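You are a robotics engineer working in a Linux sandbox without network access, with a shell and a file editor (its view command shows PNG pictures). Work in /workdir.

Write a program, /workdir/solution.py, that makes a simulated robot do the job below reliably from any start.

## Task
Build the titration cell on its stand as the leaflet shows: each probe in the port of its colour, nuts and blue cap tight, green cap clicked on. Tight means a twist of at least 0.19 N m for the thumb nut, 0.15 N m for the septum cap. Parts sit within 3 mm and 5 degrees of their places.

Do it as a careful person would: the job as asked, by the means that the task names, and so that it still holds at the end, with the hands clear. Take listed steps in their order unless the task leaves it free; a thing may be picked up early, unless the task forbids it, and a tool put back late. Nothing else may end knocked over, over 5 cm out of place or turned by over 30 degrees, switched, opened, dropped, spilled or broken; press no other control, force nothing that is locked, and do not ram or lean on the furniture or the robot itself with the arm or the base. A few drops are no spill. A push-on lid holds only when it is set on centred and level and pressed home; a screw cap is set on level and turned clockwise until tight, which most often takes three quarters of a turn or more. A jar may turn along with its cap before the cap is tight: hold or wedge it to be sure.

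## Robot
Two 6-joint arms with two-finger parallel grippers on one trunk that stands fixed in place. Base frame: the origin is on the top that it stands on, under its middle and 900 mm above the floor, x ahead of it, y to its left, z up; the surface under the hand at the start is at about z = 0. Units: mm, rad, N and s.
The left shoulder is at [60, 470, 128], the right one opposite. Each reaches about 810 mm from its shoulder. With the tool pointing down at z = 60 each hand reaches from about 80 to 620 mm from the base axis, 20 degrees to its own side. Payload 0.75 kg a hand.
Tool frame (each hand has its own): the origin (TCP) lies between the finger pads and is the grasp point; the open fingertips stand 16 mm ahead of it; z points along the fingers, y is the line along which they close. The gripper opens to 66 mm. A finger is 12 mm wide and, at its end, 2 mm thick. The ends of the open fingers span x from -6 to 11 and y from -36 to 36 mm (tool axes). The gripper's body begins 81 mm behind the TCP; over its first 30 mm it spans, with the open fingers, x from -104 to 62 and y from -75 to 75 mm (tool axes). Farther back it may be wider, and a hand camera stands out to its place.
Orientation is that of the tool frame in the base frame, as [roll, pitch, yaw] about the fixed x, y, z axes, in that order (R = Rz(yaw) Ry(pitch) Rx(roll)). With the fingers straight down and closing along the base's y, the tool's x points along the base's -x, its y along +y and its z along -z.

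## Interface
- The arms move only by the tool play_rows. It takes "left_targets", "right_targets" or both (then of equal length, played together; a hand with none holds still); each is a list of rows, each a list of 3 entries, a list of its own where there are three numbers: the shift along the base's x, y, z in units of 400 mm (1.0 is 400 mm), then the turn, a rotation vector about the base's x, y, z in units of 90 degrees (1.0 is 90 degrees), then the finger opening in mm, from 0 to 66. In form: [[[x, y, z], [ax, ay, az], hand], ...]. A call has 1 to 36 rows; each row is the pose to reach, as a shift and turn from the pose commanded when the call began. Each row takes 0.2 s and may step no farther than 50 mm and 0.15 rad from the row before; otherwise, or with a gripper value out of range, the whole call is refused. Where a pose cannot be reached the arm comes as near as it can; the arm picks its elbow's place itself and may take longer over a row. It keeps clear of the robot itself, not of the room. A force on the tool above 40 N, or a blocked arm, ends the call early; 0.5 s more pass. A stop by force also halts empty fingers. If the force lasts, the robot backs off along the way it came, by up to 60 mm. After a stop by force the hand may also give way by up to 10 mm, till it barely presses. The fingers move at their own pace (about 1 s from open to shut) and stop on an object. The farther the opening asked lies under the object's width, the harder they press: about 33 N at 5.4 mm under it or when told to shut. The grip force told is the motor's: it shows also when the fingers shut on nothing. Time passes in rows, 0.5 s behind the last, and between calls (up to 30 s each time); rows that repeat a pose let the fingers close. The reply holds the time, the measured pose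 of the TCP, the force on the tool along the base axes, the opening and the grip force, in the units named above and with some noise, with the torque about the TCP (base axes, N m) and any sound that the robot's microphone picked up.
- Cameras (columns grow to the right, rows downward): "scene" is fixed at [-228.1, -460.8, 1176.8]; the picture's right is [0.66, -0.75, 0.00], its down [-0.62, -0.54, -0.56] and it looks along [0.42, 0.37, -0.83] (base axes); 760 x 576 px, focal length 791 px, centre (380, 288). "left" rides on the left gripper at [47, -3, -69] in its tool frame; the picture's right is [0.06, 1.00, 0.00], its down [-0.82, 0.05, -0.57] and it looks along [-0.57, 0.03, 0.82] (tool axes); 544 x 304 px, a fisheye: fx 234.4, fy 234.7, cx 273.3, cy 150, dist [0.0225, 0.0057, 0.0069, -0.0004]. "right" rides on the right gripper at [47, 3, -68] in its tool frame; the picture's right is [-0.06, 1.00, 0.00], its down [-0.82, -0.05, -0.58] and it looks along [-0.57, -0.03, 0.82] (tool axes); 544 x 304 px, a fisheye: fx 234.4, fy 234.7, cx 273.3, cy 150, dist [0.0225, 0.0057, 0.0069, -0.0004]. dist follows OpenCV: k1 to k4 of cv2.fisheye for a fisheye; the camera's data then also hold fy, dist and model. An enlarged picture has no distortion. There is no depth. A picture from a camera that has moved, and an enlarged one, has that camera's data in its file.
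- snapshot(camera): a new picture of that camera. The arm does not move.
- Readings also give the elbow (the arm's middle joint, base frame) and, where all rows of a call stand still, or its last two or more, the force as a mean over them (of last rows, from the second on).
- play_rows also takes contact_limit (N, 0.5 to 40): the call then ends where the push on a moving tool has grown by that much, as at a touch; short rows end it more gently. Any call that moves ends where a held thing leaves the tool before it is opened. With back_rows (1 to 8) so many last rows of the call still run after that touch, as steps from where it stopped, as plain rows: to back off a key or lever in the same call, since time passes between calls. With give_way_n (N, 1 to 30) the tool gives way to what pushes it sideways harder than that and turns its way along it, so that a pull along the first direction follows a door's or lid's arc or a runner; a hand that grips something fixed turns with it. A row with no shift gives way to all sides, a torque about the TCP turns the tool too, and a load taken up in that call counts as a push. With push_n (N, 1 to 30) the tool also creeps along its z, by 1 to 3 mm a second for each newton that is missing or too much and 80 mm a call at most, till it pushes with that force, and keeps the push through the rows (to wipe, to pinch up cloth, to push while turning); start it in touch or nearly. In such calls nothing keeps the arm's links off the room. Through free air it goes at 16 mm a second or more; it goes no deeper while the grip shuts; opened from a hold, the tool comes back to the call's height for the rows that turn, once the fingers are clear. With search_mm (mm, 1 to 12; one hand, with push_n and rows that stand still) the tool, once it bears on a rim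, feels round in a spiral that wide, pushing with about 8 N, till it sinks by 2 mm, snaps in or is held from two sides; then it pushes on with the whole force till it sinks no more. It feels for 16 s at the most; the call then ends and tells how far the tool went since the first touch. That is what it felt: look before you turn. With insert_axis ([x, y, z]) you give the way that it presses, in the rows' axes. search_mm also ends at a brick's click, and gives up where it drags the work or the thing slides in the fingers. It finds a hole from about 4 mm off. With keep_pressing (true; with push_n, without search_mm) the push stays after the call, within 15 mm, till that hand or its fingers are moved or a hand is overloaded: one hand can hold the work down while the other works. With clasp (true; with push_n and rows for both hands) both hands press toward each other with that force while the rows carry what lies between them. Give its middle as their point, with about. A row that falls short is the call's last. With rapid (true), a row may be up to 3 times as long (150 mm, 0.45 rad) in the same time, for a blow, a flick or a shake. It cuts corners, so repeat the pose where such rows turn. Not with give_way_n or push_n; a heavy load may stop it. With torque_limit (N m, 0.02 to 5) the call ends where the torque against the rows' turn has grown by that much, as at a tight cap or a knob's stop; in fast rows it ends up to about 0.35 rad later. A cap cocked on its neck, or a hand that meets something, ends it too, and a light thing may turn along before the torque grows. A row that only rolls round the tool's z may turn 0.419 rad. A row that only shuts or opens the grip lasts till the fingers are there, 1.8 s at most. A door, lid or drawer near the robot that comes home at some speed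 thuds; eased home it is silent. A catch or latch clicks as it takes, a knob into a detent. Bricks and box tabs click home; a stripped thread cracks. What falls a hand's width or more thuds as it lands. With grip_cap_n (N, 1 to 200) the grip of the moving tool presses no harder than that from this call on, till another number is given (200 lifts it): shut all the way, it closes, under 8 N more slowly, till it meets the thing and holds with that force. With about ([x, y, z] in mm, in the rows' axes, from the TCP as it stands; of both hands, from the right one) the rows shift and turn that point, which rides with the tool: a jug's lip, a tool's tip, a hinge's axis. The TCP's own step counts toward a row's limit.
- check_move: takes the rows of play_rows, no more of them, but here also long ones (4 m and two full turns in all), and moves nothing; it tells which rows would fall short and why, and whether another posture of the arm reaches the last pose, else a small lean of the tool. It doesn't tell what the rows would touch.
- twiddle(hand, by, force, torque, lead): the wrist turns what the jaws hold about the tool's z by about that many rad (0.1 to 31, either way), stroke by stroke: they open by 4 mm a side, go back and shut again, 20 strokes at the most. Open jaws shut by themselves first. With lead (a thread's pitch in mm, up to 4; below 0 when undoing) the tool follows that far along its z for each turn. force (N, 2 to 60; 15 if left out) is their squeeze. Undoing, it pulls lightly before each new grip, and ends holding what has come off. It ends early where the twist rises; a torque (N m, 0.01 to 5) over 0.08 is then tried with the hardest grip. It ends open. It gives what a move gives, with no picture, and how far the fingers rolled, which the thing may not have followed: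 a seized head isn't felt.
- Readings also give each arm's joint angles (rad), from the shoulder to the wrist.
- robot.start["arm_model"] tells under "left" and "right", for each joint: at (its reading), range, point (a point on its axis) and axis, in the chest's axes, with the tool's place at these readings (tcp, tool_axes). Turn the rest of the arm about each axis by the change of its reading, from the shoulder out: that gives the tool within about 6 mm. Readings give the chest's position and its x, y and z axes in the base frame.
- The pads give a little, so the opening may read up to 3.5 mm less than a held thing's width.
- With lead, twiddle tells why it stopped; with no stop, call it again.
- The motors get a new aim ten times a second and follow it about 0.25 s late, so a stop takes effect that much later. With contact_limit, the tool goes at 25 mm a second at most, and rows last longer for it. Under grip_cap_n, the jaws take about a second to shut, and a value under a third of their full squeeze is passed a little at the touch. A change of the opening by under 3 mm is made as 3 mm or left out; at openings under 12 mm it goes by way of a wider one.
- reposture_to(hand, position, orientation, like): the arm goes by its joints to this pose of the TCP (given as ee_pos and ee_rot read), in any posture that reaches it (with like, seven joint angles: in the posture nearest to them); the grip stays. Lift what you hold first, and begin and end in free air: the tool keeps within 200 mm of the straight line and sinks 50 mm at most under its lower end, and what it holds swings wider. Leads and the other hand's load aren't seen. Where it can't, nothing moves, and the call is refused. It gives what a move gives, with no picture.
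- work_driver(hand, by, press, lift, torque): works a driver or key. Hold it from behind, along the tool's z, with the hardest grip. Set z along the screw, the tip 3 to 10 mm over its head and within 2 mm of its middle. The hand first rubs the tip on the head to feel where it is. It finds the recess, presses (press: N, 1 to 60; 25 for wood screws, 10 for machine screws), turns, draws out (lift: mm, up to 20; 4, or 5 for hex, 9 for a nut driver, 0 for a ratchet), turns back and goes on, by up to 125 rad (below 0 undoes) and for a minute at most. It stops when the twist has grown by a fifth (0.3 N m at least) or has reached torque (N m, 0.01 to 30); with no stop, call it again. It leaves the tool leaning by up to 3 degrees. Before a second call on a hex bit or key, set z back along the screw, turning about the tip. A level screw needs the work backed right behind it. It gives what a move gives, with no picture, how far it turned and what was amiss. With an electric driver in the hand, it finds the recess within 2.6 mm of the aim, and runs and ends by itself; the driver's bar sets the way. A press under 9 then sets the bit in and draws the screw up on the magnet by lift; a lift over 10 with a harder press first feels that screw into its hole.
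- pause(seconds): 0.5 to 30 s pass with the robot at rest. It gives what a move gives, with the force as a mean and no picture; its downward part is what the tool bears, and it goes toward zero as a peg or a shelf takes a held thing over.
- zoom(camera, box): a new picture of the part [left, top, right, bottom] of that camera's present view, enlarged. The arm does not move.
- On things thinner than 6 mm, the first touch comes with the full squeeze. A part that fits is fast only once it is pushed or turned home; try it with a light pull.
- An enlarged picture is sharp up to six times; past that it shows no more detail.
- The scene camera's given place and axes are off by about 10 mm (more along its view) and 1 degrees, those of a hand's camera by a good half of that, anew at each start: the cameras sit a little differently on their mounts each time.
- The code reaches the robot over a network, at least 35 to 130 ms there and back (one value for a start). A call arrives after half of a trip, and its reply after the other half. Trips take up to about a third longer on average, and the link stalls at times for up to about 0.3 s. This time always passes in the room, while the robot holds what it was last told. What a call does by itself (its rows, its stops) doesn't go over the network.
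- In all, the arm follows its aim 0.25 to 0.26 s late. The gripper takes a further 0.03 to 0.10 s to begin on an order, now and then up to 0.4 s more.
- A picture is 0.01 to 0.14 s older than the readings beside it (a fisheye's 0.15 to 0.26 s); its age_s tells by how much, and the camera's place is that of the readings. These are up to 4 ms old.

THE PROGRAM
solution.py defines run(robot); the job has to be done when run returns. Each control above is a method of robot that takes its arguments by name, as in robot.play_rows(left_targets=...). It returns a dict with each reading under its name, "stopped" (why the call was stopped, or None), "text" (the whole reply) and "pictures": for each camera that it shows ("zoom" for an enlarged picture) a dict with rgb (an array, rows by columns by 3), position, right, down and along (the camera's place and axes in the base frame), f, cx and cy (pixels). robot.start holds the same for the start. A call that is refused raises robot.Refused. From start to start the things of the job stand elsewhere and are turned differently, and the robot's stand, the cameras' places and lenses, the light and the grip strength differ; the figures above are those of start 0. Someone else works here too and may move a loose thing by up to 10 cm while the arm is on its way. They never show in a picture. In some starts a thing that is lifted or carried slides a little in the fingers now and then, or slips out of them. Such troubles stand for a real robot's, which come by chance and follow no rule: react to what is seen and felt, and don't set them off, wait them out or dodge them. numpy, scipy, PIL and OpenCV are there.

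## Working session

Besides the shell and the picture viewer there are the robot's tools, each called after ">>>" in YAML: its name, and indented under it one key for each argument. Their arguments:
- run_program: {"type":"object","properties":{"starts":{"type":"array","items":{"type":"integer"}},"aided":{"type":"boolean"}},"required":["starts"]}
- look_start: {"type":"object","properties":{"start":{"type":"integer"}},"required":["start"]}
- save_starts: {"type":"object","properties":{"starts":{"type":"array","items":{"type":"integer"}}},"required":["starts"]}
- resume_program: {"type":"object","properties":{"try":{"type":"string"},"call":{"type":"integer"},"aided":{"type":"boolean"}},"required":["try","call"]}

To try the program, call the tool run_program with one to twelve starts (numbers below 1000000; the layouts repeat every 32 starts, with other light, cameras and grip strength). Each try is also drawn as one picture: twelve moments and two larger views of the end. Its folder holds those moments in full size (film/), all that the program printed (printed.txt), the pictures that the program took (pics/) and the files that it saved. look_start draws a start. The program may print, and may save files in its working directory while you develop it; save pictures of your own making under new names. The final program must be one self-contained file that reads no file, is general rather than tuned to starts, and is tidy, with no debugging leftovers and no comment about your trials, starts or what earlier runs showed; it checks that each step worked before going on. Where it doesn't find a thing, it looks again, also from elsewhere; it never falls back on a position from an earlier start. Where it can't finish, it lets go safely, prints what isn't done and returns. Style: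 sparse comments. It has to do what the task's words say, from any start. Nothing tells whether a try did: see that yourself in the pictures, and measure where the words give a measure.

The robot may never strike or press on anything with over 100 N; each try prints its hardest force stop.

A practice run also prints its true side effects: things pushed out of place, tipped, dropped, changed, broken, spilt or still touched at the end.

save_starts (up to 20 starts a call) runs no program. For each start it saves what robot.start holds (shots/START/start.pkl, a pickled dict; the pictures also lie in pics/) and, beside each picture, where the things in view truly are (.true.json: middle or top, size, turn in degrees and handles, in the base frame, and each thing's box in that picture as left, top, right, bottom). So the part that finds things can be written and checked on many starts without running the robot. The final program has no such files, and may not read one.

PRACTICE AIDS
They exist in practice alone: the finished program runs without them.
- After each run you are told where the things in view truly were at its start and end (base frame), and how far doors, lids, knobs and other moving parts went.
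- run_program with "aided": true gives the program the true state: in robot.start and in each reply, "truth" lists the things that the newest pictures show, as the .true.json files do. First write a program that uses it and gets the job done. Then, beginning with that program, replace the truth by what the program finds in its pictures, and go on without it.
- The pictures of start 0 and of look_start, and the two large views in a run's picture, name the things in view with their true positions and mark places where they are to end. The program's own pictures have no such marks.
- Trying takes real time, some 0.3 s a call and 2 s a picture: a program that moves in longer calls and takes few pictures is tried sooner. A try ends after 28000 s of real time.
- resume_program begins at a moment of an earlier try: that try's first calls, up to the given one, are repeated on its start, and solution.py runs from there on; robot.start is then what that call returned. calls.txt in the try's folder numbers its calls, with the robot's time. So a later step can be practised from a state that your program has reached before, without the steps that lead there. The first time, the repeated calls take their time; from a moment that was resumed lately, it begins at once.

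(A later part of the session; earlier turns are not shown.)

```bash
cd /workdir; wc -l src/*; cat src/00_geom* src/10_shapes* src/15_parts*
```

```text
   100 src/00_geom.py
   150 src/10_shapes.py
    80 src/15_parts.py
   172 src/20_vision.py
   130 src/25_robot.py
    89 src/30_belief.py
   363 src/35_world.py
   203 src/40_arm.py
   557 src/45_plan.py
   549 src/50_job.py
     8 src/90_run.py
  2401 total
"""Builds the titration cell. Units: mm, rad, N. A twist is (rotation, shift)."""
from collections import namedtuple
from contextlib import suppress
from dataclasses import dataclass, replace
from functools import cache
from itertools import islice, product, takewhile

import cv2
import numpy as np
from scipy.spatial import ConvexHull
from scipy.spatial.transform import Rotation

cv2.setNumThreads(1)
DEG = np.pi / 180
EX, EY, EZ = np.eye(3)
norm = np.linalg.norm


class Trouble(Exception):
    """A step did not work."""


# ---------------------------------------------------------------- geometry

def unit(v):
    return v / np.maximum(norm(v, axis=-1, keepdims=True), 1e-12)


def dot(a, b):
    return (a * b).sum(-1)


def cross(a, b):
    return a[..., [1, 2, 0]] * b[..., [2, 0, 1]] - a[..., [2, 0, 1]] * b[..., [1, 2, 0]]


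def wrap(angle):
    return (angle + np.pi) % (2 * np.pi) - np.pi


def polar(radius, angle, z=0.0):
    return np.array([radius * np.cos(angle), radius * np.sin(angle), z])


def pose(shift=(0, 0, 0), turn=None):
    T = np.eye(4)
    T[:3, 3] = shift
    if turn is not None:
        T[:3, :3] = cv2.Rodrigues(np.asarray(turn, float))[0]
    return T


def rot(turn):
    return pose(turn=turn)


def exp(twist):
    return pose(twist[3:], twist[:3])


def log(T):
    return np.concatenate([Rotation.from_matrix(T[:3, :3]).as_rotvec(), T[:3, 3]])


def inv(T):
    out = np.eye(4)
    out[:3, :3] = T[:3, :3].T
    out[:3, 3] = -T[:3, 3] @ T[:3, :3]
    return out


def carry(T, points):
    return np.asarray(points) @ T[:3, :3].T + T[:3, 3]


def adjoint(T):
    x, y, z = T[:3, 3]
    out = np.zeros((6, 6))
    out[:3, :3] = out[3:, 3:] = T[:3, :3]
    out[3:, :3] = np.array([[0, -z, y], [z, 0, -x], [-y, x, 0]]) @ T[:3, :3]
    return out


def angle_between(a, b):
    return np.arccos(np.clip(unit(a) @ unit(b), -1, 1))


def swing(a, b):
    """The shortest turn that takes direction a to direction b."""
    return unit(cross(a, b)) * angle_between(a, b)


def yaw_of(T):
    return np.arctan2(T[1, 0], T[0, 0])


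def thin(count, most):
    return np.linspace(0, count - 1, min(count, most)).round().astype(int)


# ---------------------------------------------------------------- shapes

def tint(r, g, b, enough):
    """Colour step from outside to inside of an edge, scaled so that 1 is a clear edge."""
    return np.array([r, g, b]) / enough


RED, ORANGE = tint(1, -.5, -.5, .09), tint(1, -.2, -.8, .09)
YELLOW, GREEN = tint(.55, .45, -1, .09), tint(-.8, 1, -.2, .06)
BLUE, BEIGE = tint(-.7, -.3, 1, .07), tint(.55, .45, -1, .016)
BLACK, GREY = tint(-1, -1, -1, .27), tint(-1, -1, -1, .15)
STEEL, SLATE = tint(-1, -.9, -.5, .1), tint(-1, -.8, .6, .06)
WHITE, GLASS = tint(1, 1, 1, .07), tint(-1, .85, 0, .02)


def circle(radius, z, at=(0, 0), n=48):
    a = np.arange(n) * 2 * np.pi / n
    return np.c_[at[0] + radius * np.cos(a), at[1] + radius * np.sin(a), np.full(n, float(z))]


def rim(radius, z, colour, at=(0, 0), out=(1, 0), faces=((0, 1), (0, -1))):
    """Edge samples of a circle, by default a painted one. Directions are (outward, upward)."""
    n = int(np.clip(radius * 3, 16, 96))
    radial = circle(1, 0, n=n)
    out, n1, n2 = (unit(radial * r + EZ * up) for r, up in (out, *faces))
    return np.stack([circle(radius, z, at, n), cross(EZ, radial) * 8 * radius / n, out, n1, n2,
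                     np.tile(colour, (n, 1))], 1)


class Solid:
    """A convex body, perhaps with a bore. Each edge sample holds its point, its stretch of
    the edge, the outward direction, the normals of its two faces and its colour step."""

    def __init__(self, corners, colour=None, rough=None, bore=0, lip=(0, 0), at=(0, 0)):
        self.corners = np.array(corners if rough is None else rough, float)
        self.colour, self.bore, self.at = colour, bore, np.array(at)
        self.hull = ConvexHull(self.corners)
        self.planes = np.unique(self.hull.equations.round(5), axis=0)
        self.low, self.high = self.corners.min(0), self.corners.max(0)
        self.middle = (self.low + self.high) / 2
        self.radius = norm(self.corners - self.middle, axis=1).max()
        self.edges = np.zeros((0, 6, 3))
        if colour is not None:
            self.edges = np.concatenate([self.sample_edges(ConvexHull(corners)), *self.lips(lip)])

    def sample_edges(self, hull):
        face = np.repeat(np.arange(len(hull.simplices)), 3)
        side = np.tile(np.arange(3), len(hull.simplices))
        other = hull.neighbors[face, side]
        n1, n2 = hull.equations[face, :3], hull.equations[other, :3]
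        a, b = (hull.points[hull.simplices[face, (side + k) % 3]] for k in (1, 2))
        rows = np.flatnonzero((face < other) & (dot(n1, n2) < 1 - 1e-6))
        count = np.ceil(norm(b - a, axis=1)[rows] / np.clip(self.radius / 16, 1.2, 12))
        share = np.concatenate([(np.arange(c) + .5) / c for c in count])[:, None]
        i = np.repeat(rows, count.astype(int))
        stretch = (b - a)[i] / np.repeat(count, count.astype(int))[:, None]
        return np.stack([a[i] + share * (b - a)[i], stretch, unit(n1 + n2)[i],
                         n1[i], n2[i], np.tile(self.colour, (len(i), 1))], 1)

    def lips(self, bevels):
        """The edges of the bore's bevels at its lower and upper end."""
        return [rim(self.bore + wider, z, self.colour, self.at, np.add(*faces), faces)
                for end, up, bevel in zip((self.low[2], self.high[2]), (-1, 1), bevels) if self.bore
                for wider, z, *faces in ((0, end - up * bevel, (-1, 0), (-1, up)),
                                         (bevel, end, (-1, up), (0, up)))]

    def hides(self, points, eye, grow, behind=False):
        """Which lines from the points to the eye pass through the body."""
        ray = eye - points
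        depth = points @ self.planes[:, :3].T + self.planes[:, 3] - grow
        rate = ray @ self.planes[:, :3].T
        t = -depth / np.where(abs(rate) < 1e-9, 1e-9, rate)
        enter = np.maximum(np.where(rate < 0, t, -9).max(1), np.where(behind, -9, 0))
        leave = np.minimum(np.where(rate >= 0, t, 9).min(1), 1)
        hit = enter < leave
        if self.bore:
            ends = [norm(points[:, :2] + ray[:, :2] * t[:, None] - self.at, axis=1)
                    for t in (enter, leave)]
            hit &= np.maximum(*ends) > self.bore - grow + (grow < 0) * .6
        return hit

    def distance(self, points):
        """How far the points lie outside the body (at least), below zero inside it."""
        out = (points @ self.planes[:, :3].T + self.planes[:, 3]).max(1)
        return np.maximum(out, self.bore - norm(points[:, :2] - self.at, axis=1)) if self.bore else out

    def surface(self, step):
        out = []
        for a, b, c in self.corners[self.hull.simplices]:
            n = int(max(norm(a - b), norm(b - c), norm(c - a)) / step * 1.5) + 1
            i, j = np.nonzero(np.add.outer(np.arange(n + 1), np.arange(n + 1)) <= n)
            out.append(a + np.outer(i / n, b - a) + np.outer(j / n, c - a))
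        out = np.vstack([self.corners, *out])
        if self.bore:
            out = out[norm(out[:, :2] - self.at, axis=1) > self.bore]
        return out[np.unique((out / step).round(), axis=0, return_index=True)[1]]


def lathe(profile, colour=None, at=(0, 0), **more):
    fine, rough = (np.vstack([circle(r, z, at, n) for r, z in profile])
                   for n in (48, 24 if profile[0][0] > 20 else 12))
    return Solid(fine, colour, rough, at=at, **more)


def drum(radius, z0, z1, bevel, colour=None, **more):
    return lathe([(radius - bevel, z0), (radius, z0 + bevel), (radius, z1 - bevel),
                  (radius - bevel, z1)], colour, **more)


def block(xs, ys, zs, colour=None, bevel=0.0, place=np.eye(4)):
    corners = np.array(list(product(xs, ys, zs)), float)
    inward = np.sign(corners.mean(0) - corners) * bevel
    return Solid(carry(place, np.vstack([corners + inward * (1 - e) for e in np.eye(3)])), colour)


class Shape:
    """Solids and painted edges. turn is the angle after which it looks alike (0: round)."""

    def __init__(self, solids, marks=(), turn=0.0, trim=None):
        self.solids, self.turn = solids, turn
        self.edges = np.concatenate([s.edges for s in solids] + list(marks))
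        if trim:
            self.edges = self.edges[trim(self.edges[:, 0])]
        self.corners = np.vstack([s.corners for s in solids])
        self.middle = (self.corners.min(0) + self.corners.max(0)) / 2
        self.radius = norm(self.corners - self.middle, axis=1).max()
        self.width, self.height = 2 * self.corners[:, 0].max(), self.corners[:, 2].max()

    @cache
    def surface(self, step):
        return np.vstack([solid.surface(step) for solid in self.solids])

    def distance(self, points):
        return np.min([solid.distance(points) for solid in self.solids], axis=0)

    def outline(self, eye, most):
        """Visible edge points, the normals of their planes of sight, their colour steps."""
        point, along, out, n1, n2, colour = self.edges.transpose(1, 0, 2)
        sight = unit(eye - point)
        keep = np.flatnonzero(dot(n1, sight) * dot(n2, sight) < 0)
        length = np.cumsum(norm(cross(along[keep], sight[keep]), axis=1))
        keep = keep[np.unique(np.searchsorted(length, np.linspace(0, length[-1:].sum(), most)[1:-1]))] \
            if len(keep) else keep
        for solid in self.solids:
            alike = (colour[keep] == solid.colour).all(1) & (dot(n1[keep], n2[keep]) > -.99)
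            keep = keep[~solid.hides(point[keep], eye, -.35, alike)]
        normal = unit(cross(along[keep], sight[keep]))
        return point[keep], normal * np.sign(dot(normal, out[keep]))[:, None], colour[keep]


# ---------------------------------------------------------------- the parts

DECK, HEAD_HEIGHT, ROD_TOP, PLATE, RACK_TOP = 36.0, 125.0, 153.0, 14.4, 74.5
RODS = [polar(66, a * DEG)[:2] for a in (90, 210, 330)]
PORTS = {name: polar(30, a * DEG)[:2] for name, a in
         (("electrode", 45), ("drying tube", 135), ("dosing tip", 225), ("drain tube", 315))}
PORT_MARKS = [mark for at, colour, inner in zip(PORTS.values(), (BLUE, GREEN, YELLOW, RED), (7.5, 8.5, 6, 6))
              for mark in (rim(inner + 4, PLATE, colour, at), rim(inner, PLATE, colour, at, (-1, 0)))]
SLOTS = {"drain tube": (-75, 80, 8), "drying tube": (-25, 80, 61),
         "dosing tip": (25, 80, 8), "electrode": (75, 80, 8)}


def stand_shape():
    solids = [block((-80, 80), (-85, 85), (0, DECK), BEIGE, 3.8),
              lathe([(46.2, DECK), (46.2, DECK + 6)], SLATE, bore=39.2, lip=(0, 2))]
    solids += [lathe([(3, DECK), (3, ROD_TOP - 2), (1.8, ROD_TOP)], STEEL, at) for at in RODS]
    return Shape(solids, turn=2 * np.pi)


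def head_shape():
    plan = np.array([carry(rot(a * DEG * EZ), [x, y, 0])[:2] for a in (0, 120, 240)
                     for x, y in ((3.2, 77.6), (-3.2, 77.6), (8.6, 74.4), (-8.6, 74.4), (0, -53))])
    plate = Solid([(x, y, z) for x, y in plan for z in (0, PLATE)], GREY)
    return Shape([plate, drum(10.5, PLATE - 1, 32, .8)], PORT_MARKS, 2 * np.pi)


def rack_shape():
    legs = [block((x - 3.8, x + 3.8), (60.3, 99.7), (3, 60), GREY) for x in (-101, 101)]
    return Shape([block((-125, 125), (-110, 110), (0, 3), GREY),
                  block((-104.8, 104.8), (60.3, 99.7), (59, RACK_TOP), GREY, 1), *legs], turn=2 * np.pi)


def glass_shape(colour):
    return Shape([lathe([(29.2, 19), (47.2, 40), (47.2, 81.3)], colour),
                  lathe([(29.2, 0), (29.2, 19)], colour)])


def bars(length, width, zs, colour, bevel):
    return [block((-length, length), (-width, width), zs, colour, bevel, rot(EZ * yaw)) for yaw in (0, np.pi / 2)]


def tube_probe(colour):
    return Shape([lathe([(7.05, 66), (7.05, 108.5), (5.55, 110)], colour), drum(2, 0, 66, .5)])


def drying_tube_shape():
    solids = [lathe([(12.1, 16.2), (12.1, 26.7)], GREEN), lathe([(12.1, 26.7), (12.1, 67)], ORANGE),
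              drum(12, 66.8, 71, .1), drum(8.7, 71, 80, .5), drum(6.5, 0, 16, .5)]
    return Shape(solids, [rim(12.1, z, colour, out=(0, 1), faces=((1, 0), (-1, 0)))
                          for z, colour in ((26.7, GREEN), (66.9, ORANGE))])


SHAPES = {
    "stand": stand_shape(),
    "rack": rack_shape(),
    "head": head_shape(),
    "seal ring": Shape([drum(50, 7, 12, .6, ORANGE, bore=39), drum(42.6, 0, 7, .6, ORANGE, bore=39)]),
    "centring ring": Shape([drum(38.8, 0, 16, 1, BLACK, bore=30.65, lip=(1.45, 1.45))]),
    "glass": glass_shape(GLASS),
    "blue cap": Shape([drum(15.65, 0, 21.2, 1, BLUE)], [rim(5.4, 21.2, BLACK)]),
    "green cap": Shape([lathe([(12, 0), (12.4, .5), (12.4, 13.3), (10.6, 15.1)], GREEN),
                        drum(3, 15, 19, .8, GREEN)]),
    "septum": Shape([drum(9.7, 6.1, 14, .7, RED), drum(6.1, 0, 6.1, 1.1, RED)]),
    "nut": Shape([drum(13.2, 6, 17, .85, BLACK), drum(7, 0, 6, .3)], [rim(3.3, 17, BLACK)]),
    "cross": Shape(bars(18.3, 4.3, (9.5, 11.5), WHITE, .9) + bars(19, 5, (0, 9), None, 1), turn=np.pi / 2),
    "drain tube": tube_probe(RED),
    "dosing tip": tube_probe(YELLOW),
    "electrode": Shape([lathe([(8, 66), (8, 107), (6.9, 108.1)], BLUE), drum(4.8, 108, 118, .8),
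                        drum(5, 0, 66, .5)]),
    "drying tube": drying_tube_shape(),
}
# What a hand's camera sees of the cross on the table and in the glass, and of the glass: its rim or mirroring floor.
CROSS_NEAR = Shape(bars(19, 5, (0, 12), WHITE, 2.8))
CROSS_TOP = Shape(bars(17.6, 3.6, (10.5, 11), WHITE, .2), trim=lambda p: abs(p[:, :2]).max(1) > 4.4)
GLASS_RIM = Shape([drum(5, 0, 1, .1)], [rim(47.2, 81.3, GLASS * 1.5)])
GLASS_FLOOR = Shape([drum(5, 0, 1, .1)], [rim(26.8, 4, .3 * GREY - BEIGE)])
# From how many sides a body looks alike, and the finer marks that tell these apart.
TELLTALES = {"stand": (4, Shape(SHAPES["stand"].solids[2:])), "head": (3, Shape(SHAPES["head"].solids[1:], PORT_MARKS))}
```

```bash
cd /workdir; cat src/20_vision* src/25_robot*
```

```text
# ---------------------------------------------------------------- pictures

def balance_of(rgb):
    """Gains that turn the table, the most common bright surface, grey."""
    pixels = cv2.blur(rgb, (5, 5))[::4, ::4].reshape(-1, 3).astype(float) + 1
    level = pixels.mean(1)
    pixels = pixels[(level > np.percentile(level, 55)) & (pixels.max(1) < 252)]
    return 1 / np.median(pixels / pixels.mean(1, keepdims=True), axis=0)


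class Picture:
    def __init__(self, data, balance):
        axes = np.array([data["right"], data["down"], data["along"]]).T
        self.stated = pose(data["position"], Rotation.from_matrix(axes).as_rotvec())
        self.f = data["f"]
        self.centre = np.array([data["cx"], data["cy"]]) - .5
        self.size = np.array(data["rgb"].shape[1::-1])
        image = data["rgb"].astype(np.float32) * balance.astype(np.float32)
        self.levels = [cv2.GaussianBlur(image, (0, 0), .6)]
        for _ in range(4):
            self.levels.append(cv2.pyrDown(self.levels[-1]))

    def pixel(self, points):
        return points[..., :2] / np.maximum(points[..., 2:], 1) * self.f + self.centre

    def inside(self, uv, border=3):
        return ((uv > border) & (uv < self.size - border)).all(-1)

    def sample(self, uv, level=0):
        grid = (uv.reshape(len(uv), -1, 2) / 2 ** level).astype(np.float32, copy=False)
        out = cv2.remap(self.levels[level], grid, None, cv2.INTER_LINEAR,
                        borderMode=cv2.BORDER_REPLICATE)
        return out.reshape(*uv.shape[:-1], 3)

    def project(self, T, points, normals):
        """Pixels, outward picture normals and pixels per mm of edge points."""
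        points, normals = carry(T, points), (normals @ T[:3, :3].T)[:, :2]
        length = np.maximum(norm(normals, axis=1), 1e-6)
        return self.pixel(points), normals / length[:, None], self.f / np.maximum(points[:, 2], 1) / length

    def support(self, uv, normals, colours, gap):
        """How clearly (-1 to 1) each edge shows at each of its places uv[edge, place]."""
        level = int(np.clip(np.log2(gap), 0, 4))
        across = (normals[:, None] * gap).astype(np.float32)
        inner, outer = self.sample(uv - across, level), self.sample(uv + across, level)
        step = ((inner - outer) @ colours[:, :, None].astype(np.float32))[..., 0]
        return np.clip(step / (2 * (inner[..., 1] + outer[..., 1]) + 40), -1, 1)

    def find_edges(self, uv, normals, colours, reach):
        """Offsets along the normals to the best edges, and their strengths."""
        offsets = np.arange(-reach - 2, reach + 2.1, .5)
        line = uv[:, None] + normals[:, None] * offsets[:, None]
        along = normals[:, None, ::-1] * (1, -1)
        profile = sum(self.sample(line + along * k) for k in (-1.2, 0, 1.2)) / 3
        step = ((profile[:, :-4] - profile[:, 4:]) @ colours[:, :, None])[..., 0]
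        step /= 2 * profile.mean((1, 2))[:, None] + 20
        left, middle, right = step[:, :-2], step[:, 1:-1], step[:, 2:]
        offsets = offsets[3:-3]
        strength = np.where((middle >= left) & (middle > right), middle, 0).clip(0)
        best = np.arange(len(uv)), (np.sqrt(strength) * np.exp(-.7 * (offsets / reach) ** 2)).argmax(1)
        bend = np.minimum(left - 2 * middle + right, -1e-9)[best]
        return offsets[best[1]] + np.clip(.25 * (left - right)[best] / bend, -.5, .5), strength[best]


def in_view(picture, T, points, blockers):
    """Which points of a thing at T (camera frame) show in the picture."""
    points = carry(T, points)
    seen = picture.inside(picture.pixel(points)) & (points[:, 2] > 15)
    length = dot(points, points)

    def passes(body, place, grow):
        middle = carry(place, body.middle)
        miss = points * np.clip(points @ middle / length, 0, 1)[:, None] - middle
        return seen & (dot(miss, miss) < (body.radius + grow) ** 2)

    for shape, place, grow in blockers:
        if seen.any() and passes(shape, place, grow).any():
            back = inv(place)
            for solid in shape.solids:
                near = passes(solid, place, grow)
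                if near.any():
                    seen[near] = ~solid.hides(carry(back, points[near]), back[:3, 3], grow)
    return seen


class Match:
    """Fit of a shape to a picture, from a guess T (camera frame) with covariance spread."""

    def __init__(self, picture, shape, T, spread, blockers):
        self.picture, self.shape, self.guess, self.blockers = picture, shape, T, blockers
        self.spread = spread + np.diag([1e-10] * 3 + [1e-6] * 3)
        self.prior = np.linalg.inv(self.spread)
        self.twist, self.info = np.zeros(6), np.zeros((6, 6))
        self.score = self.shown = self.count = self.surprise = 0
        if not self.gather():
            return
        reach = self.shift()
        for k in range(6):
            if k in (0, 3) and not self.gather():
                return
            self.refine(max(1.5, reach * .62 ** k))
        self.score, self.surprise = self.fits.mean(), self.twist @ self.prior @ self.twist

    @property
    def T(self):
        return self.guess @ exp(self.twist)

    def gather(self):
        edges = self.shape.outline(inv(self.T)[:3, 3], 260)
        seen = in_view(self.picture, self.T, edges[0], self.blockers)
        self.points, self.normals, self.colours = (e[seen] for e in edges)
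        self.count, self.shown = seen.sum(), seen.sum() / max(len(seen), 1)
        return self.count >= 12

    def lay_out(self):
        uv, normals, scale = self.picture.project(self.T, self.points, self.normals)
        return uv, normals, scale, np.c_[cross(self.points, self.normals), self.normals] * scale[:, None]

    def is_coloured(self):
        uv, normals, scale, _ = self.lay_out()
        inside = np.median(self.picture.sample(uv - normals * 3 * np.median(scale)), axis=0)
        return np.ptp(inside) > .26 * inside.mean() + 5

    def shift(self):
        """Slides the outline over the picture, in several sizes or turns if these are in doubt.
        Returns how far its edges may still be off."""
        uv, normals, _, J = self.lay_out()
        slide = np.linalg.solve(normals.T @ normals + np.eye(2) * .01, normals.T @ J)
        root = np.linalg.cholesky(self.spread)
        _, doubts, modes = np.linalg.svd((J - normals @ slide) @ root / np.sqrt(len(J)), full_matrices=False)
        count = min(int(doubts[0] / 1.5), 4)
        mode = root @ modes[0] * (count > 0)
        doubts[0] /= 2 * count + 1
        reach, spread = np.clip(2.5 * norm(doubts), 2.5, 9), self.spread - np.outer(mode, mode) * .9
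        cover = slide @ spread @ slide.T + np.eye(2) * .5
        span = np.minimum(3.5 * np.sqrt(np.diag(cover)), 110)
        if span.max() < 5 and not count:
            return max(reach, span.max())
        gap = np.clip(span.max() / 14, 1.3, min(4, np.ptp(uv, axis=0).max() / 7 + 1.3))
        gap = max(gap, doubts[0]) if count else gap
        steps = [np.arange(-(s // gap), s // gap + 1) * gap for s in span]
        grid = np.stack(np.meshgrid(*steps), -1).reshape(-1, 2)
        i, weight, best = thin(len(uv), 70), np.linalg.inv(cover), -np.inf
        for k in np.arange(-count, count + 1) * 2.8 / (count + .5):
            uv, normals, _ = self.picture.project(self.guess @ exp(mode * k), self.points[i], self.normals[i])
            score = self.picture.support(uv[:, None] + grid, normals, self.colours[i], gap).mean(0)
            score -= .008 * (dot(grid @ weight, grid) + k * k)
            if score.max() > best:
                best, self.twist = score.max(), mode * k + spread @ slide.T @ weight @ grid[score.argmax()]
        return max(reach, 1.5 * gap)

    def refine(self, reach):
        uv, normals, scale, J = self.lay_out()
        offset, strength = self.picture.find_edges(uv, normals, self.colours, reach)
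        noise = np.hypot(max(.25, reach / 6), .1 * scale)
        trust = np.clip(strength, 0, 1) * (strength > .3) / noise ** 2 * min(1, 24 / len(uv))
        # A seventh unknown takes up that edges show a little outside or inside their places.
        J = np.c_[J, np.hypot(.2, .08 * scale)]
        prior = np.eye(7)
        prior[:6, :6] = self.prior
        step = np.zeros(7)
        for k in range(5):
            miss = offset - J @ step
            weight = trust / (1 + (miss / np.maximum(2 * noise, reach / (k + 1))) ** 2) ** 2
            H = J.T @ (J * weight[:, None])
            step = np.linalg.solve(H + prior, J.T @ (weight * offset) - prior[:, :6] @ self.twist)
        self.twist = self.twist + step[:6]
        self.info = H[:6, :6] - np.outer(H[6, :6], H[6, :6]) / (H[6, 6] + 1)
        self.miss = (offset - J @ step) / scale
        self.fits = np.clip(strength / .7, 0, 1) * (abs(offset - J @ step) < np.maximum(.8, .4 * scale))


# ---------------------------------------------------------------- the robot's build

SIDES = {"left": 1, "right": -1}
SIGNS = {"left": np.array([-1, 1, 1, -1, 1, -1]), "right": np.ones(6)}
AXES = np.array([EZ, EY, EY, EZ, EY, EZ])
LINKS = np.array([(0, 0, 0), (0, 0, 0), (59.55, 0, 300), (0, 0, 200), (0, 0, 100), (0, 0, 199.8)])
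# The joints' range for the left arm. The robot's body limits the waist; a straight wrist is singular.
LOWEST = np.array([-1.335, -1.7, .4, -2.5, .2, -2.95])
HIGHEST = np.array([1.13, 1.19, 3.0, 2.5, 2.1, 2.95])
SPARE = np.array([.025, .1, .2, .1, .14, .15])
DOWN = np.diag([-1.0, 1, -1, 1])
TIP = 16.0


def shoulder(side):
    return np.array([60.0, 470.0 * SIDES[side], 128.0])


def chain(side, q):
    frames, T = [], pose(shoulder(side))
    for link, axis, angle in zip(LINKS, AXES, q):
        T = T @ pose(link, axis * angle)
        frames.append(T)
    return np.array(frames)


def joint_twists(frames, about=np.zeros(3)):
    axes = (frames[:, :3, :3] @ AXES[:, :, None])[..., 0]
    return np.vstack([axes.T, cross(axes, about - frames[:, :3, 3]).T])


def gravity_load(frames):
    """The torque (N m) that the arm's own weight puts on each joint."""
    load = np.zeros(6)
    for link, at, newtons in ((1, (20, 0, 200), 8), (2, (0, 0, 150), 6), (5, (-8, 0, -130), 9)):
        load[:link + 1] -= joint_twists(frames, carry(frames[link], at))[5, :link + 1] * newtons / 1000
    return load


def solve_joints(side, T):
    """Joint angles with the elbow up, or None out of reach."""
    x, y, z = carry(T, [0, 0, -LINKS[5, 2]]) - shoulder(side)
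    upper, fore, crook = norm(LINKS[2]), 300.0, np.arctan2(LINKS[2, 0], LINKS[2, 2])
    bend = (x * x + y * y + z * z - upper ** 2 - fore ** 2) / (2 * upper * fore)
    if abs(bend) >= 1:
        return None
    bend, waist = np.arccos(bend), np.arctan2(y, x)
    lean = np.arctan2(np.hypot(x, y), z) - np.arctan2(fore * np.sin(bend), upper + fore * np.cos(bend))
    R = (rot(EZ * waist) @ rot(EY * (lean + bend)))[:3, :3].T @ T[:3, :3]
    twist, pitch = np.arctan2(R[1, 2], R[0, 2]), np.arccos(np.clip(R[2, 2], -1, 1))
    roll = yaw_of((rot(EZ * twist) @ rot(EY * pitch))[:3, :3].T @ R)
    return np.array([waist, lean - crook, bend + crook, twist, pitch, roll])


def pose_miss(T, goal):
    """Turn and shift from T to goal, in the base's axes."""
    return np.concatenate([log(goal @ inv(T))[:3], goal[:3, 3] - T[:3, 3]])


def follow(side, q, goal, part=np.eye(4), any_yaw=False):
    """Joint angles near q that bring part, a pose in the tool frame, to goal."""
    scale = np.array([200, 200, 0 if any_yaw else 200, 1, 1, 1])
    for _ in range(3):
        frames = chain(side, q)
        T = frames[-1] @ part
        miss = pose_miss(T, goal)
        if any_yaw:
            miss[:3] = swing(T[:3, 2], goal[:3, 2])
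        J = joint_twists(frames, T[:3, 3]) * scale[:, None]
        q = q + np.linalg.solve(J.T @ J + np.eye(6) * 9, J.T @ (miss * scale))
    return q


def reach(side, place):
    return norm((place - shoulder(side))[..., :2], axis=-1)


def joint_travel(a, b):
    """About how far (mm) any part of the arm goes between two postures."""
    turn = b - a
    return norm(turn * (550, 450, 330, 200, 150, 110))


def posture(side, radius, bearing, z, tilt=0.0, roll=0.0):
    """Joint angles for a tool that leans outward from the shoulder by tilt."""
    place = shoulder(side) * (1, 1, 0) + polar(radius, bearing, z)
    return solve_joints(side, pose(place, EZ * bearing) @ rot(-EY * tilt) @ DOWN @ rot(EZ * roll))


def finger(width, side, back=-30):
    """A finger from its tip back to z = back."""
    tip = np.array([(x, y, TIP) for x in (-1.5, 8.6) for y in (-.12, 1.08)])
    root = np.array([(x, y, -30) for x in (-18.2, 18.4) for y in (4.6, 19.8)])
    corners = np.vstack([tip, tip + (root - tip) * (TIP - back) / (TIP + 30)])
    return (corners + EY * width / 2) * (1, side, 1)


def fingertips(width):
    return Shape([Solid(finger(width, side), BLACK) for side in (1, -1)], trim=lambda p: p[:, 2] > -22)


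@cache
def finger_shapes(width):
    roots = [block((-22, 22), side * (width / 2 + np.array([7, 27])), (-76, -50)) for side in (1, -1)]
    return Shape([Solid(finger(width, side, -52)) for side in (1, -1)] + roots)


def strut(a, b, radius):
    a, b = np.array(a, float), np.array(b, float)
    ends = np.vstack([circle(radius, z, n=8) for z in (0, norm(b - a))])
    return Solid(carry(pose(a, swing(EZ, b - a)), ends))


def slab(outline, half):
    return Solid([(x, y, z) for x, z in outline for y in (-half, half)])


# The fingers' rail, the wrist, the motor with the box behind it, and the fisheye on its stalk.
HAND = Shape([slab([(-18, -75), (18, -75), (24, -97), (-28, -97)], 75), drum(41, -205, -131, 1),
              slab([(30, -96), (-38, -84), (-105, -93), (-115, -117), (-75, -135), (12, -131)], 23),
              slab([(17, -82), (17, -89), (50, -92), (62, -82), (52, -71)], 12)])
FOREARM = Shape([block((-28, 28), (-48, 48), (-30, 70)), block((-25, 25), (-34, 34), (70, 315))])
UPPER_ARM = Shape([block((-30, 30), (-55, 55), (-25, 60)), block((-20, 20), (-25, 25), (60, 270)),
                   block((-20, 85), (-42, 42), (270, 325))])
FOOT = Shape([lathe([(112, 0), (112, 22), (72, 45), (66, 180)], at=(8, 0)),
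              block((-205, -60), (-48, 48), (0, 45))])
MAST = Shape([drum(48, 0, 75, 1, at=(8, 0)), strut((8, 0, 60), (-153, 5, 568), 26),
              strut((-153, 5, 568), (-105, 10, 690), 45), block((-160, -40), (-85, 95), (650, 740))])
```

```bash
cd /workdir; cat src/30_belief* src/35_world*
```

```text
# ---------------------------------------------------------------- what is believed

def spread(tilt=0.0, yaw=0.0, side=0.0, up=0.0):
    return np.array([tilt * DEG, tilt * DEG, yaw * DEG, side, side, up])


class Belief:
    """One Kalman filter over the errors of the arms, the cameras and the places of all things."""
    SIZE = 200

    def __init__(self):
        self.P = np.zeros((self.SIZE, self.SIZE))
        self.members, self.used = [], 0

    def enrol(self, member, size):
        member.index = slice(self.used, self.used + size)
        self.used += size
        self.members.append(member)

    def relate(self, frame, thing):
        """The thing's pose in the frame, and how its error (own axes) hangs on the state."""
        T = thing.T
        J = adjoint(inv(T)) @ (thing.jacobian() - frame.jacobian())
        return inv(frame.T) @ T, J

    def correct(self, J, info, pull):
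        """Takes in a measure of J x, in information form."""
        PJ = self.P @ J.T
        mix = np.linalg.inv(np.eye(len(J)) + info @ J @ PJ)
        change = PJ @ mix @ pull
        self.P -= PJ @ mix @ info @ PJ.T
        # Large corrections leave errors of second order behind.
        self.P = (self.P + self.P.T) / 2 + np.diag((.04 * change) ** 2)
        for member in self.members:
            member.nudge(change[member.index])

    def blend(self, index, rows, sigma=0.0):
        """Replaces the errors at index by rows @ state plus fresh noise."""
        self.P[index] = rows @ self.P
        self.P[:, index] = self.P @ rows.T
        self.P[index, index] += np.diag(np.ones(len(rows)) * sigma ** 2)


class Ground:
    T, base = np.eye(4), None

    def jacobian(self):
        return np.zeros((6, Belief.SIZE))


GROUND = Ground()


class Frame:
    """An uncertain pose relative to a parent."""

    def __init__(self, belief, parent=GROUND, local=np.eye(4), sigma=0.0):
        self.belief = belief
        belief.enrol(self, 6)
        self.reset(parent, local, sigma)

    @property
    def T(self):
        return self.parent.T @ self.local

    def jacobian(self):
        J = self.parent.jacobian()
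        J[:, self.index] += adjoint(self.T)
        return J

    def nudge(self, change):
        self.local = self.local @ exp(change)

    def loosen(self, sigma, keep=1.0):
        self.belief.blend(self.index, np.eye(Belief.SIZE)[self.index] * keep, sigma)

    def reset(self, parent, local, sigma):
        self.parent, self.local = parent, local
        self.loosen(sigma, 0.0)

    def attach(self, parent):
        self.local, J = self.belief.relate(parent, self)
        self.belief.blend(self.index, J)
        self.parent = parent

    def rides_on(self, frame):
        return self.parent is frame or isinstance(self.parent, Frame) and self.parent.rides_on(frame)


class Limb:
    """An arm's true pose: its readings, the offsets and sag of its joints, and what these leave over."""
    DOUBT = np.r_[np.array([1.3, 1.3, 1.3, 2, 2, 2]) * DEG, 0, .002, .004, .01, .01, 0]
    SLOP = spread(.25, .25, 1.2, 1.2)

    def __init__(self, belief, side):
        self.side, self.errors, self.width = side, np.zeros(12), 66.0
        belief.enrol(self, 12)
        belief.blend(self.index, np.zeros((12, Belief.SIZE)), self.DOUBT)
        self.read(np.zeros(6))
        self.tool = Frame(belief, self, sigma=self.SLOP)
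        self.mount = Frame(belief, self.tool)
        self.last_look = None

    def read(self, q):
        self.q, self.load = q, gravity_load(chain(self.side, q))
        self.nudge(0)

    def nudge(self, change):
        self.errors = self.errors + change
        self.angles = self.q + self.errors[:6] + self.errors[6:] * self.load
        self.frames = chain(self.side, self.angles)
        self.T = self.frames[-1]

    def jacobian(self):
        J, twists = GROUND.jacobian(), joint_twists(self.frames)
        J[:, self.index] = np.hstack([twists, twists * self.load])
        return J

    def as_read(self, angles):
        return angles - self.errors[:6] - self.errors[6:] * gravity_load(chain(self.side, angles))

    def allows(self, angles, spare=SPARE):
        if angles is None:
            return False
        q = (angles - self.errors[:6]) * (SIDES[self.side], 1, 1, 1, 1, 1)
        return (q > LOWEST + spare).all() and (q < HIGHEST - spare).all()

    def age(self):
        """What a picture told of the leftover error fades as the arm moves away."""
        if self.last_look is not None:
            moved = pose_miss(self.last_look, self.T)
            keep = np.exp(-(norm(moved[3:]) + 200 * norm(moved[:3]) + 1) / 600)
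            self.tool.local = exp(log(self.tool.local) * keep)
            self.tool.loosen(self.SLOP * np.sqrt(1 - keep ** 2), keep)
        self.last_look = self.T

    def bodies(self):
        return [(UPPER_ARM, self.frames[1]), (FOREARM, self.frames[2]), (HAND, self.tool.T)]


class Thing(Frame):
    def __init__(self, belief, kind):
        super().__init__(belief)
        self.kind, self.shape = kind, SHAPES[kind]
        self.known, self.snapped, self.credit = False, False, 0
        self.origin, self.haunts = None, {}
        self.votes = np.zeros(TELLTALES[kind][0]) if kind in TELLTALES else np.array([np.inf, 0])

    @property
    def certainty(self):
        """How much more speaks for its believed turn than for one that looks alike."""
        return self.votes[0] - self.votes[1:].max()

    @property
    def fitted(self):
        return isinstance(self.parent, Thing) and self.parent.kind != "rack"

    @property
    def held(self):
        return self.parent is not GROUND and not isinstance(self.parent, Thing)

    @property
    def middle(self):
        return carry(self.T, self.shape.middle)

    @property
    def base(self):
        """The lowest of the things that carry it."""
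        return self.parent.base if isinstance(self.parent, Thing) else self

    def unsettle(self):
        """Allows for its having been nudged."""
        lift = .02 if self.parent is GROUND else 1
        self.loosen(spread(4 * lift, 5 * (self.shape.turn > 0), 5, 2.5 * lift))


LEAFLET_LEAN = 30 * DEG
LEAFLET = Shape([Solid([(x, y, z) for x in (-213, 213)
                        for y, z in ((-4, 0), (150, 267), (157, 265), (195, 0))])])
# How dark the leaflet is printed, in squares of 17 mm.
LEAFLET_PRINT = np.array([list(row) for row in (
    "244544444443311111111110 233444344443322111221111 211243124422244113431232 "
    "111212343224413334314511 135423675225423555324521 256523444335424656424521 "
    "333323234423334455433321 322242114521254224642211 237411231212322253213411 "
    "136411452125732397225511 135311452356654676424521 322231221344455556522311 "
    "321251011521112234542111 113111015940011126874101 115210015851001017984000 "
    "013211025651000017774000 114431112321111123333111 ").split()], np.float32)
TABLE = np.array([(x, y, 0.0) for x in range(60, 900, 160) for y in range(-640, 641, 160)])

# Round stand-ins by which the large things are found before their turn is known.
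BLOBS = {kind: Shape([drum(radius, 0, height, .1, colour)]) for kind, radius, height, colour in
         (("stand", 92, 30, BEIGE), ("rack", 130, 4, GREY), ("head", 60, 14, GREY))}
BLOBS["glass"] = glass_shape(GREEN * 7)
LOADED_RACK = Shape(SHAPES["rack"].solids, [SHAPES[kind].edges + np.outer(np.eye(6)[0], slot)
                                            for kind, slot in SLOTS.items()], 2 * np.pi)
# How much of its outline a thing has to show to be found.
NEEDED = dict.fromkeys(SHAPES, .72) | {"stand": .55, "rack": .62, "head": .65, "glass": .48}
COVERS = {"centring ring": "glass", "glass": "seal ring", "cross": "seal ring", "septum": "blue cap"}


class World:
    """Where everything is, as far as the pictures have shown."""

    def __init__(self):
        self.belief = Belief()
        self.limbs = {side: Limb(self.belief, side) for side in SIDES}
        self.scene, self.camera = Frame(self.belief), Frame(self.belief)
        self.things = [Thing(self.belief, kind) for kind in SHAPES for _ in range(3 if kind == "nut" else 1)]
        self.leaflet, self.leaflet_score = None, .45
        self.balance, self.picture, self.source = {}, None, None

    def __getitem__(self, kind):
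        return next(thing for thing in self.things if thing.kind == kind)

    def group(self, thing):
        return [other for other in self.things if other is thing or other.rides_on(thing)]

    def declare(self, thing, known):
        for member in self.group(thing):
            member.known, member.credit = known, 1

    def marker(self, thing):
        """What a thing is best known by: the stand hides under its head."""
        return self["head"] if self["head"].fitted and thing is self["stand"] else thing

    def fixtures(self):
        out = [(MAST, np.eye(4))] + [(FOOT, pose(shoulder(side) * (1, 1, 0))) for side in SIDES]
        return out + ([] if self.leaflet is None else [(LEAFLET, self.leaflet)])

    def take_in(self, source, data):
        """Makes a picture the present one."""
        first = source not in self.balance
        if first:
            self.balance[source] = balance_of(data["rgb"])
        self.picture, self.source = Picture(data, self.balance[source]), source
        stated = self.picture.stated
        if source == "scene":
            if first:
                self.scene.reset(GROUND, stated, np.r_[np.full(3, .7 * DEG), 8, 8, 13])
            self.camera.reset(self.scene, np.eye(4), np.r_[np.full(3, 1e-4), .1, .1, .5])
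            return
        limb = self.limbs[source]
        if first:
            limb.stated_mount = inv(chain(source, limb.q)[-1]) @ stated
            limb.mount.reset(limb.tool, limb.stated_mount, np.r_[np.full(3, .4 * DEG), 4.5, 4, 7.5])
        limb.read(follow(source, limb.q, stated @ inv(limb.stated_mount)))
        limb.age()
        self.camera.reset(limb.mount, np.eye(4), np.r_[np.full(3, 3e-4), .05, .05, .05])

    def blockers(self, thing):
        out = [(shape, T, 8) for shape, T in self.fixtures()]
        for side, limb in self.limbs.items():
            own = side == self.source
            out += [(shape, T, 8) for shape, T in limb.bodies()[:1 if own else 3]]
            out.append((finger_shapes(round(limb.width)), limb.tool.T, .5 if own else 3))
        out += [(other.shape, other.T, -.5 if other.parent is thing or thing.parent is other else 1)
                for other in self.things if other.known and other is not thing
                and (thing.kind, other.kind) != ("cross", "glass")]
        back = inv(self.camera.T)
        return [(shape, back @ T, grow) for shape, T, grow in out]

    def match(self, frame, shape, blockers, doubt=0.0):
        T, J = self.belief.relate(self.camera, frame)
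        return Match(self.picture, shape, T, J @ self.belief.P @ J.T + np.diag(np.ones(6) * doubt ** 2), blockers)

    def accept(self, frame, match):
        T, J = self.belief.relate(self.camera, frame)
        offset = log(inv(T) @ match.guess)
        floor = .08 + .25 * T[2, 3] / match.picture.f
        blur = np.linalg.inv(np.eye(6) + match.info * spread(.15, .1, floor, floor) ** 2)
        pull = (match.info + match.prior) @ match.twist + match.info @ offset
        self.belief.correct(J, blur @ match.info, blur @ pull)

    def see_fingers(self):
        limb = self.limbs[self.source]
        match = self.match(limb.tool, fingertips(limb.width), [])
        if match.score > .78 and match.surprise < 30:
            self.accept(limb.tool, match)
        return match

    def track(self, thing):
        """Looks for a known thing where it is believed to be; a loose one that is missing there loses credit."""
        match = self.match(thing, self.looks(thing), self.blockers(thing))
        vague = np.sqrt(np.diag(match.spread)[3:].sum()) > 15
        needed = NEEDED[thing.kind] - (0 if thing.kind == "glass" else .08 if vague else .17)
        match.seen = match.score > needed and match.surprise < 30 and match.shown > (.4 if vague else .15)
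        match.missed = not match.seen and match.shown > .4
        if match.seen:
            self.accept(thing, match)
            thing.credit = np.clip(thing.credit + 1, 0, 3)
            self.vote(thing)
        elif match.shown > .7 and match.score < needed - .1 and thing.parent is GROUND and len(self.group(thing)) == 1:
            thing.credit -= 1
        return match

    def vote(self, thing):
        """Weighs the turns in which a thing looks alike, and turns it round if another has more for it."""
        if thing.certainty > 3 or thing.held:
            return
        count, marks = TELLTALES[thing.kind]
        turns = [rot(EZ * 2 * np.pi * k / count) for k in range(count)]
        T, blockers = inv(self.camera.T) @ thing.T, self.blockers(thing)
        matches = [Match(self.picture, marks, T @ turn, np.diag(spread(.2, 1.5, 2, 1) ** 2), blockers) for turn in turns]
        thing.votes += [(match.score - .3) * match.shown for match in matches]
        best = thing.votes.argmax()
        if best:
            thing.base.reset(GROUND, thing.base.T @ turns[best], spread(.15, 3, 6, .2))
            thing.votes = np.roll(thing.votes, -best)

    def track_all(self):
        """Tracks the things that show most clearly first."""
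        known = [thing for thing in self.things if thing.known and self.looks(thing)]
        return {thing: self.track(thing) for thing in sorted(
            known, key=lambda t: (t.kind in ("stand", "glass", "cross"), -t.shape.radius))}

    def looks(self, thing):
        """The shape by which a thing is tracked in the present picture, or None where it shows too poorly."""
        near, cover = self.source != "scene", COVERS.get(thing.kind)
        if cover and thing.fitted and self[cover].fitted:
            return None
        if thing.kind not in ("glass", "cross") or thing.parent is GROUND and not near:
            return thing.shape
        if not near or thing.held:
            return None
        if thing.kind == "glass":
            return GLASS_FLOOR if thing.fitted and self["cross"].parent is not GROUND else GLASS_RIM
        return CROSS_TOP if thing.fitted else CROSS_NEAR

    def ground_at(self, thing, place):
        """Height at which a thing rests at a place, and the doubt of its pose there."""
        rack, size = self["rack"], thing.shape.width / 2
        if rack.known and thing is not rack:
            outside = (abs(carry(inv(rack.T), place)[:2]) - (125, 110)).max()
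            if outside < -size - 10:
                return 4.0, spread(.3, 0, 0, .3)
            if outside < size + 10:
                return 2.0, spread(min(8, 110 / size), 0, 0, 2)
        return 0.0, spread(.15, 0, 0, .2)

    def scan(self, shape, cells, reach, step):
        """Poses on the table, within reach of the cells, at which the picture looks most like the shape."""
        picture, back, found = self.picture, inv(self.camera.T), []
        side = np.arange(-reach, reach + step / 2, step)
        shifts = np.stack(np.meshgrid(side, side, [0]), -1).reshape(-1, 3)
        for cell in cells:
            middle = cell + EZ * shape.middle[2]
            slides = picture.pixel(carry(back, middle + shifts))
            if not picture.inside(slides).any() or carry(back, middle)[2] < 60:
                continue
            slides = (slides - picture.pixel(carry(back, middle))).astype(np.float32)
            for yaw in np.arange(0, shape.turn + 1e-3, 2 * step / shape.radius):
                T = back @ pose(cell, EZ * yaw)
                points, normals, colours = shape.outline(inv(T)[:3, 3], 24 + int(shape.radius / 4))
                uv, normals, scale = picture.project(T, points, normals)
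                uv = uv.astype(np.float32)[:, None] + slides
                score = picture.support(uv, normals, colours, max(1, .6 * step * np.median(scale)))
                score = score.mean(0).reshape(len(side), -1)
                peaks = np.flatnonzero((score == cv2.dilate(score, np.ones((7, 7)))) & (score > .2))
                found += [(score.flat[i], cell + shifts[i], yaw) for i in peaks]
        return [entry[1:] for entry in sorted(found, key=lambda entry: -entry[0])[:200]]

    def is_free(self, thing, place):
        """Whether the thing could stand there without being inside another."""
        height = 1.5 if thing.shape.width > 70 else 8
        points = place + np.vstack([circle(.3 * thing.shape.width, height, n=6), height * EZ])
        others = [(t.shape, t.T) for t in self.things if t.known and t is not thing] + self.fixtures()
        return not any(norm(carry(T, shape.middle) - place) < shape.radius + thing.shape.radius
                       and shape.distance(carry(inv(T), points)).min() < 0 for shape, T in others)

    def discover(self, thing, cells=TABLE):
        """Searches the present picture for a thing whose place is not known."""
        marker = self.marker(thing)
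        offset = inv(thing.T) @ marker.T
        shape = LOADED_RACK if thing.kind == "rack" else marker.shape
        blockers, back = self.blockers(thing), inv(self.camera.T)
        step, reach = np.clip(shape.radius / 6, 2.8, 7.5), 80
        probes = shape.surface(8)[thin(len(shape.surface(8)), 30)]

        def best(found, count):
            return list(islice(((place, yaw) for place, yaw in found if self.is_free(marker, place) and in_view(
                self.picture, back @ pose(place, EZ * yaw), probes, blockers).mean() > .4), count))

        blob = BLOBS.get(marker.kind)
        found = self.scan(blob or shape, cells + EZ * offset[2, 3], reach, blob.radius / 5 if blob else step)
        if blob and shape.turn:
            found = self.scan(shape, [place for place, _ in best(found, 3)], blob.radius / 2.5, step)
        matches = []
        for place, yaw in best(found, 6):
            height, doubt = self.ground_at(thing, place)
            T = pose(place + EZ * height, EZ * yaw)
            ray = inv(back @ T)[:3, 3] * .02
            wide = np.diag((doubt + spread(1, 5 * (shape.turn > 0), step * .7, 1)) ** 2)
            wide[3:, 3:] += np.outer(ray, ray)
            match = Match(self.picture, shape, back @ T, wide, blockers)
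            if match.score and not (shape.solids[0].colour is BLACK and match.is_coloured()):
                matches.append((match.score * min(1, .5 + match.shown), match, T, doubt))
        score, match, T, doubt = max(matches, key=lambda entry: entry[0], default=(0,) * 4)
        if score < NEEDED[marker.kind]:
            return False
        thing.reset(GROUND, T @ inv(offset), doubt + spread(0, 15 * (shape.turn > 0), 80, 0))
        self.accept(marker, match)
        if thing.kind == "rack":
            for kind, slot in SLOTS.items():
                if self[kind].parent is GROUND:
                    self[kind].reset(thing, pose(slot), spread(1, 0, 1, .3))
                    self[kind].haunts[thing] = pose(slot)
        self.declare(thing, True)
        if marker.kind in TELLTALES:
            marker.votes[:] = 0
            self.vote(marker)
        return True

    def discover_all(self):
        for thing in self.things:
            if thing.parent is GROUND and thing.kind not in SLOTS and not (thing.known and thing.credit >= 0):
                self.discover(thing)

    def recover(self, thing):
        """Searches the present picture for a lost thing in the seats where it has been or was to go."""
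        last = thing.T
        for parent, local in thing.haunts.items():
            thing.reset(parent, local, spread(2, 8 * (thing.shape.turn > 0), 1.5, 3))
            match = self.match(thing, self.looks(thing) or thing.shape, self.blockers(thing))
            if match.score > NEEDED[thing.kind] - .08 and match.shown > .3 and match.surprise < 30:
                self.accept(thing, match)
                self.declare(thing, True)
                return True
            thing.reset(GROUND, last, 0.0)
        return False

    def find_leaflet(self):
        """Slides the leaflet's print over planes that lean as it does."""
        picture, back = self.picture, inv(self.camera.T)
        rows, columns = LEAFLET_PRINT.shape
        across, up = np.meshgrid(np.arange(-700, 700, 8.67), (rows - np.arange(rows)) * 17.46)
        for yaw, depth in product(np.radians([a + b for a in (-90, 90) for b in range(-24, 25, 3)]),
                                  range(-900, 900, 8)):
            T = rot(EZ * yaw) @ pose(EY * depth)
            if not 150 < T[0, 3] < 900 or inv(back @ T)[:3, 3] @ (0, -np.cos(LEAFLET_LEAN), .5) < 100:
                continue
            points = np.stack([across, up * np.sin(LEAFLET_LEAN), up * np.cos(LEAFLET_LEAN)], -1)
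            uv = picture.pixel(carry(back @ T, points))
            dark = -picture.sample(uv, int(np.clip(np.log2(12 * picture.f / norm((back @ T)[:3, 3])), 0, 4))).sum(-1)
            dark = np.maximum(dark - np.percentile(dark, 30), 0) ** .5
            for half in (0, 1):
                score = cv2.matchTemplate(dark[:, half::2].copy(), LEAFLET_PRINT ** .5, cv2.TM_CCOEFF_NORMED)[0]
                if score.max() > self.leaflet_score:
                    middle = across[0, half::2][score.argmax():][:columns].mean()
                    self.leaflet, self.leaflet_score = T @ pose(EX * middle), score.max()
```

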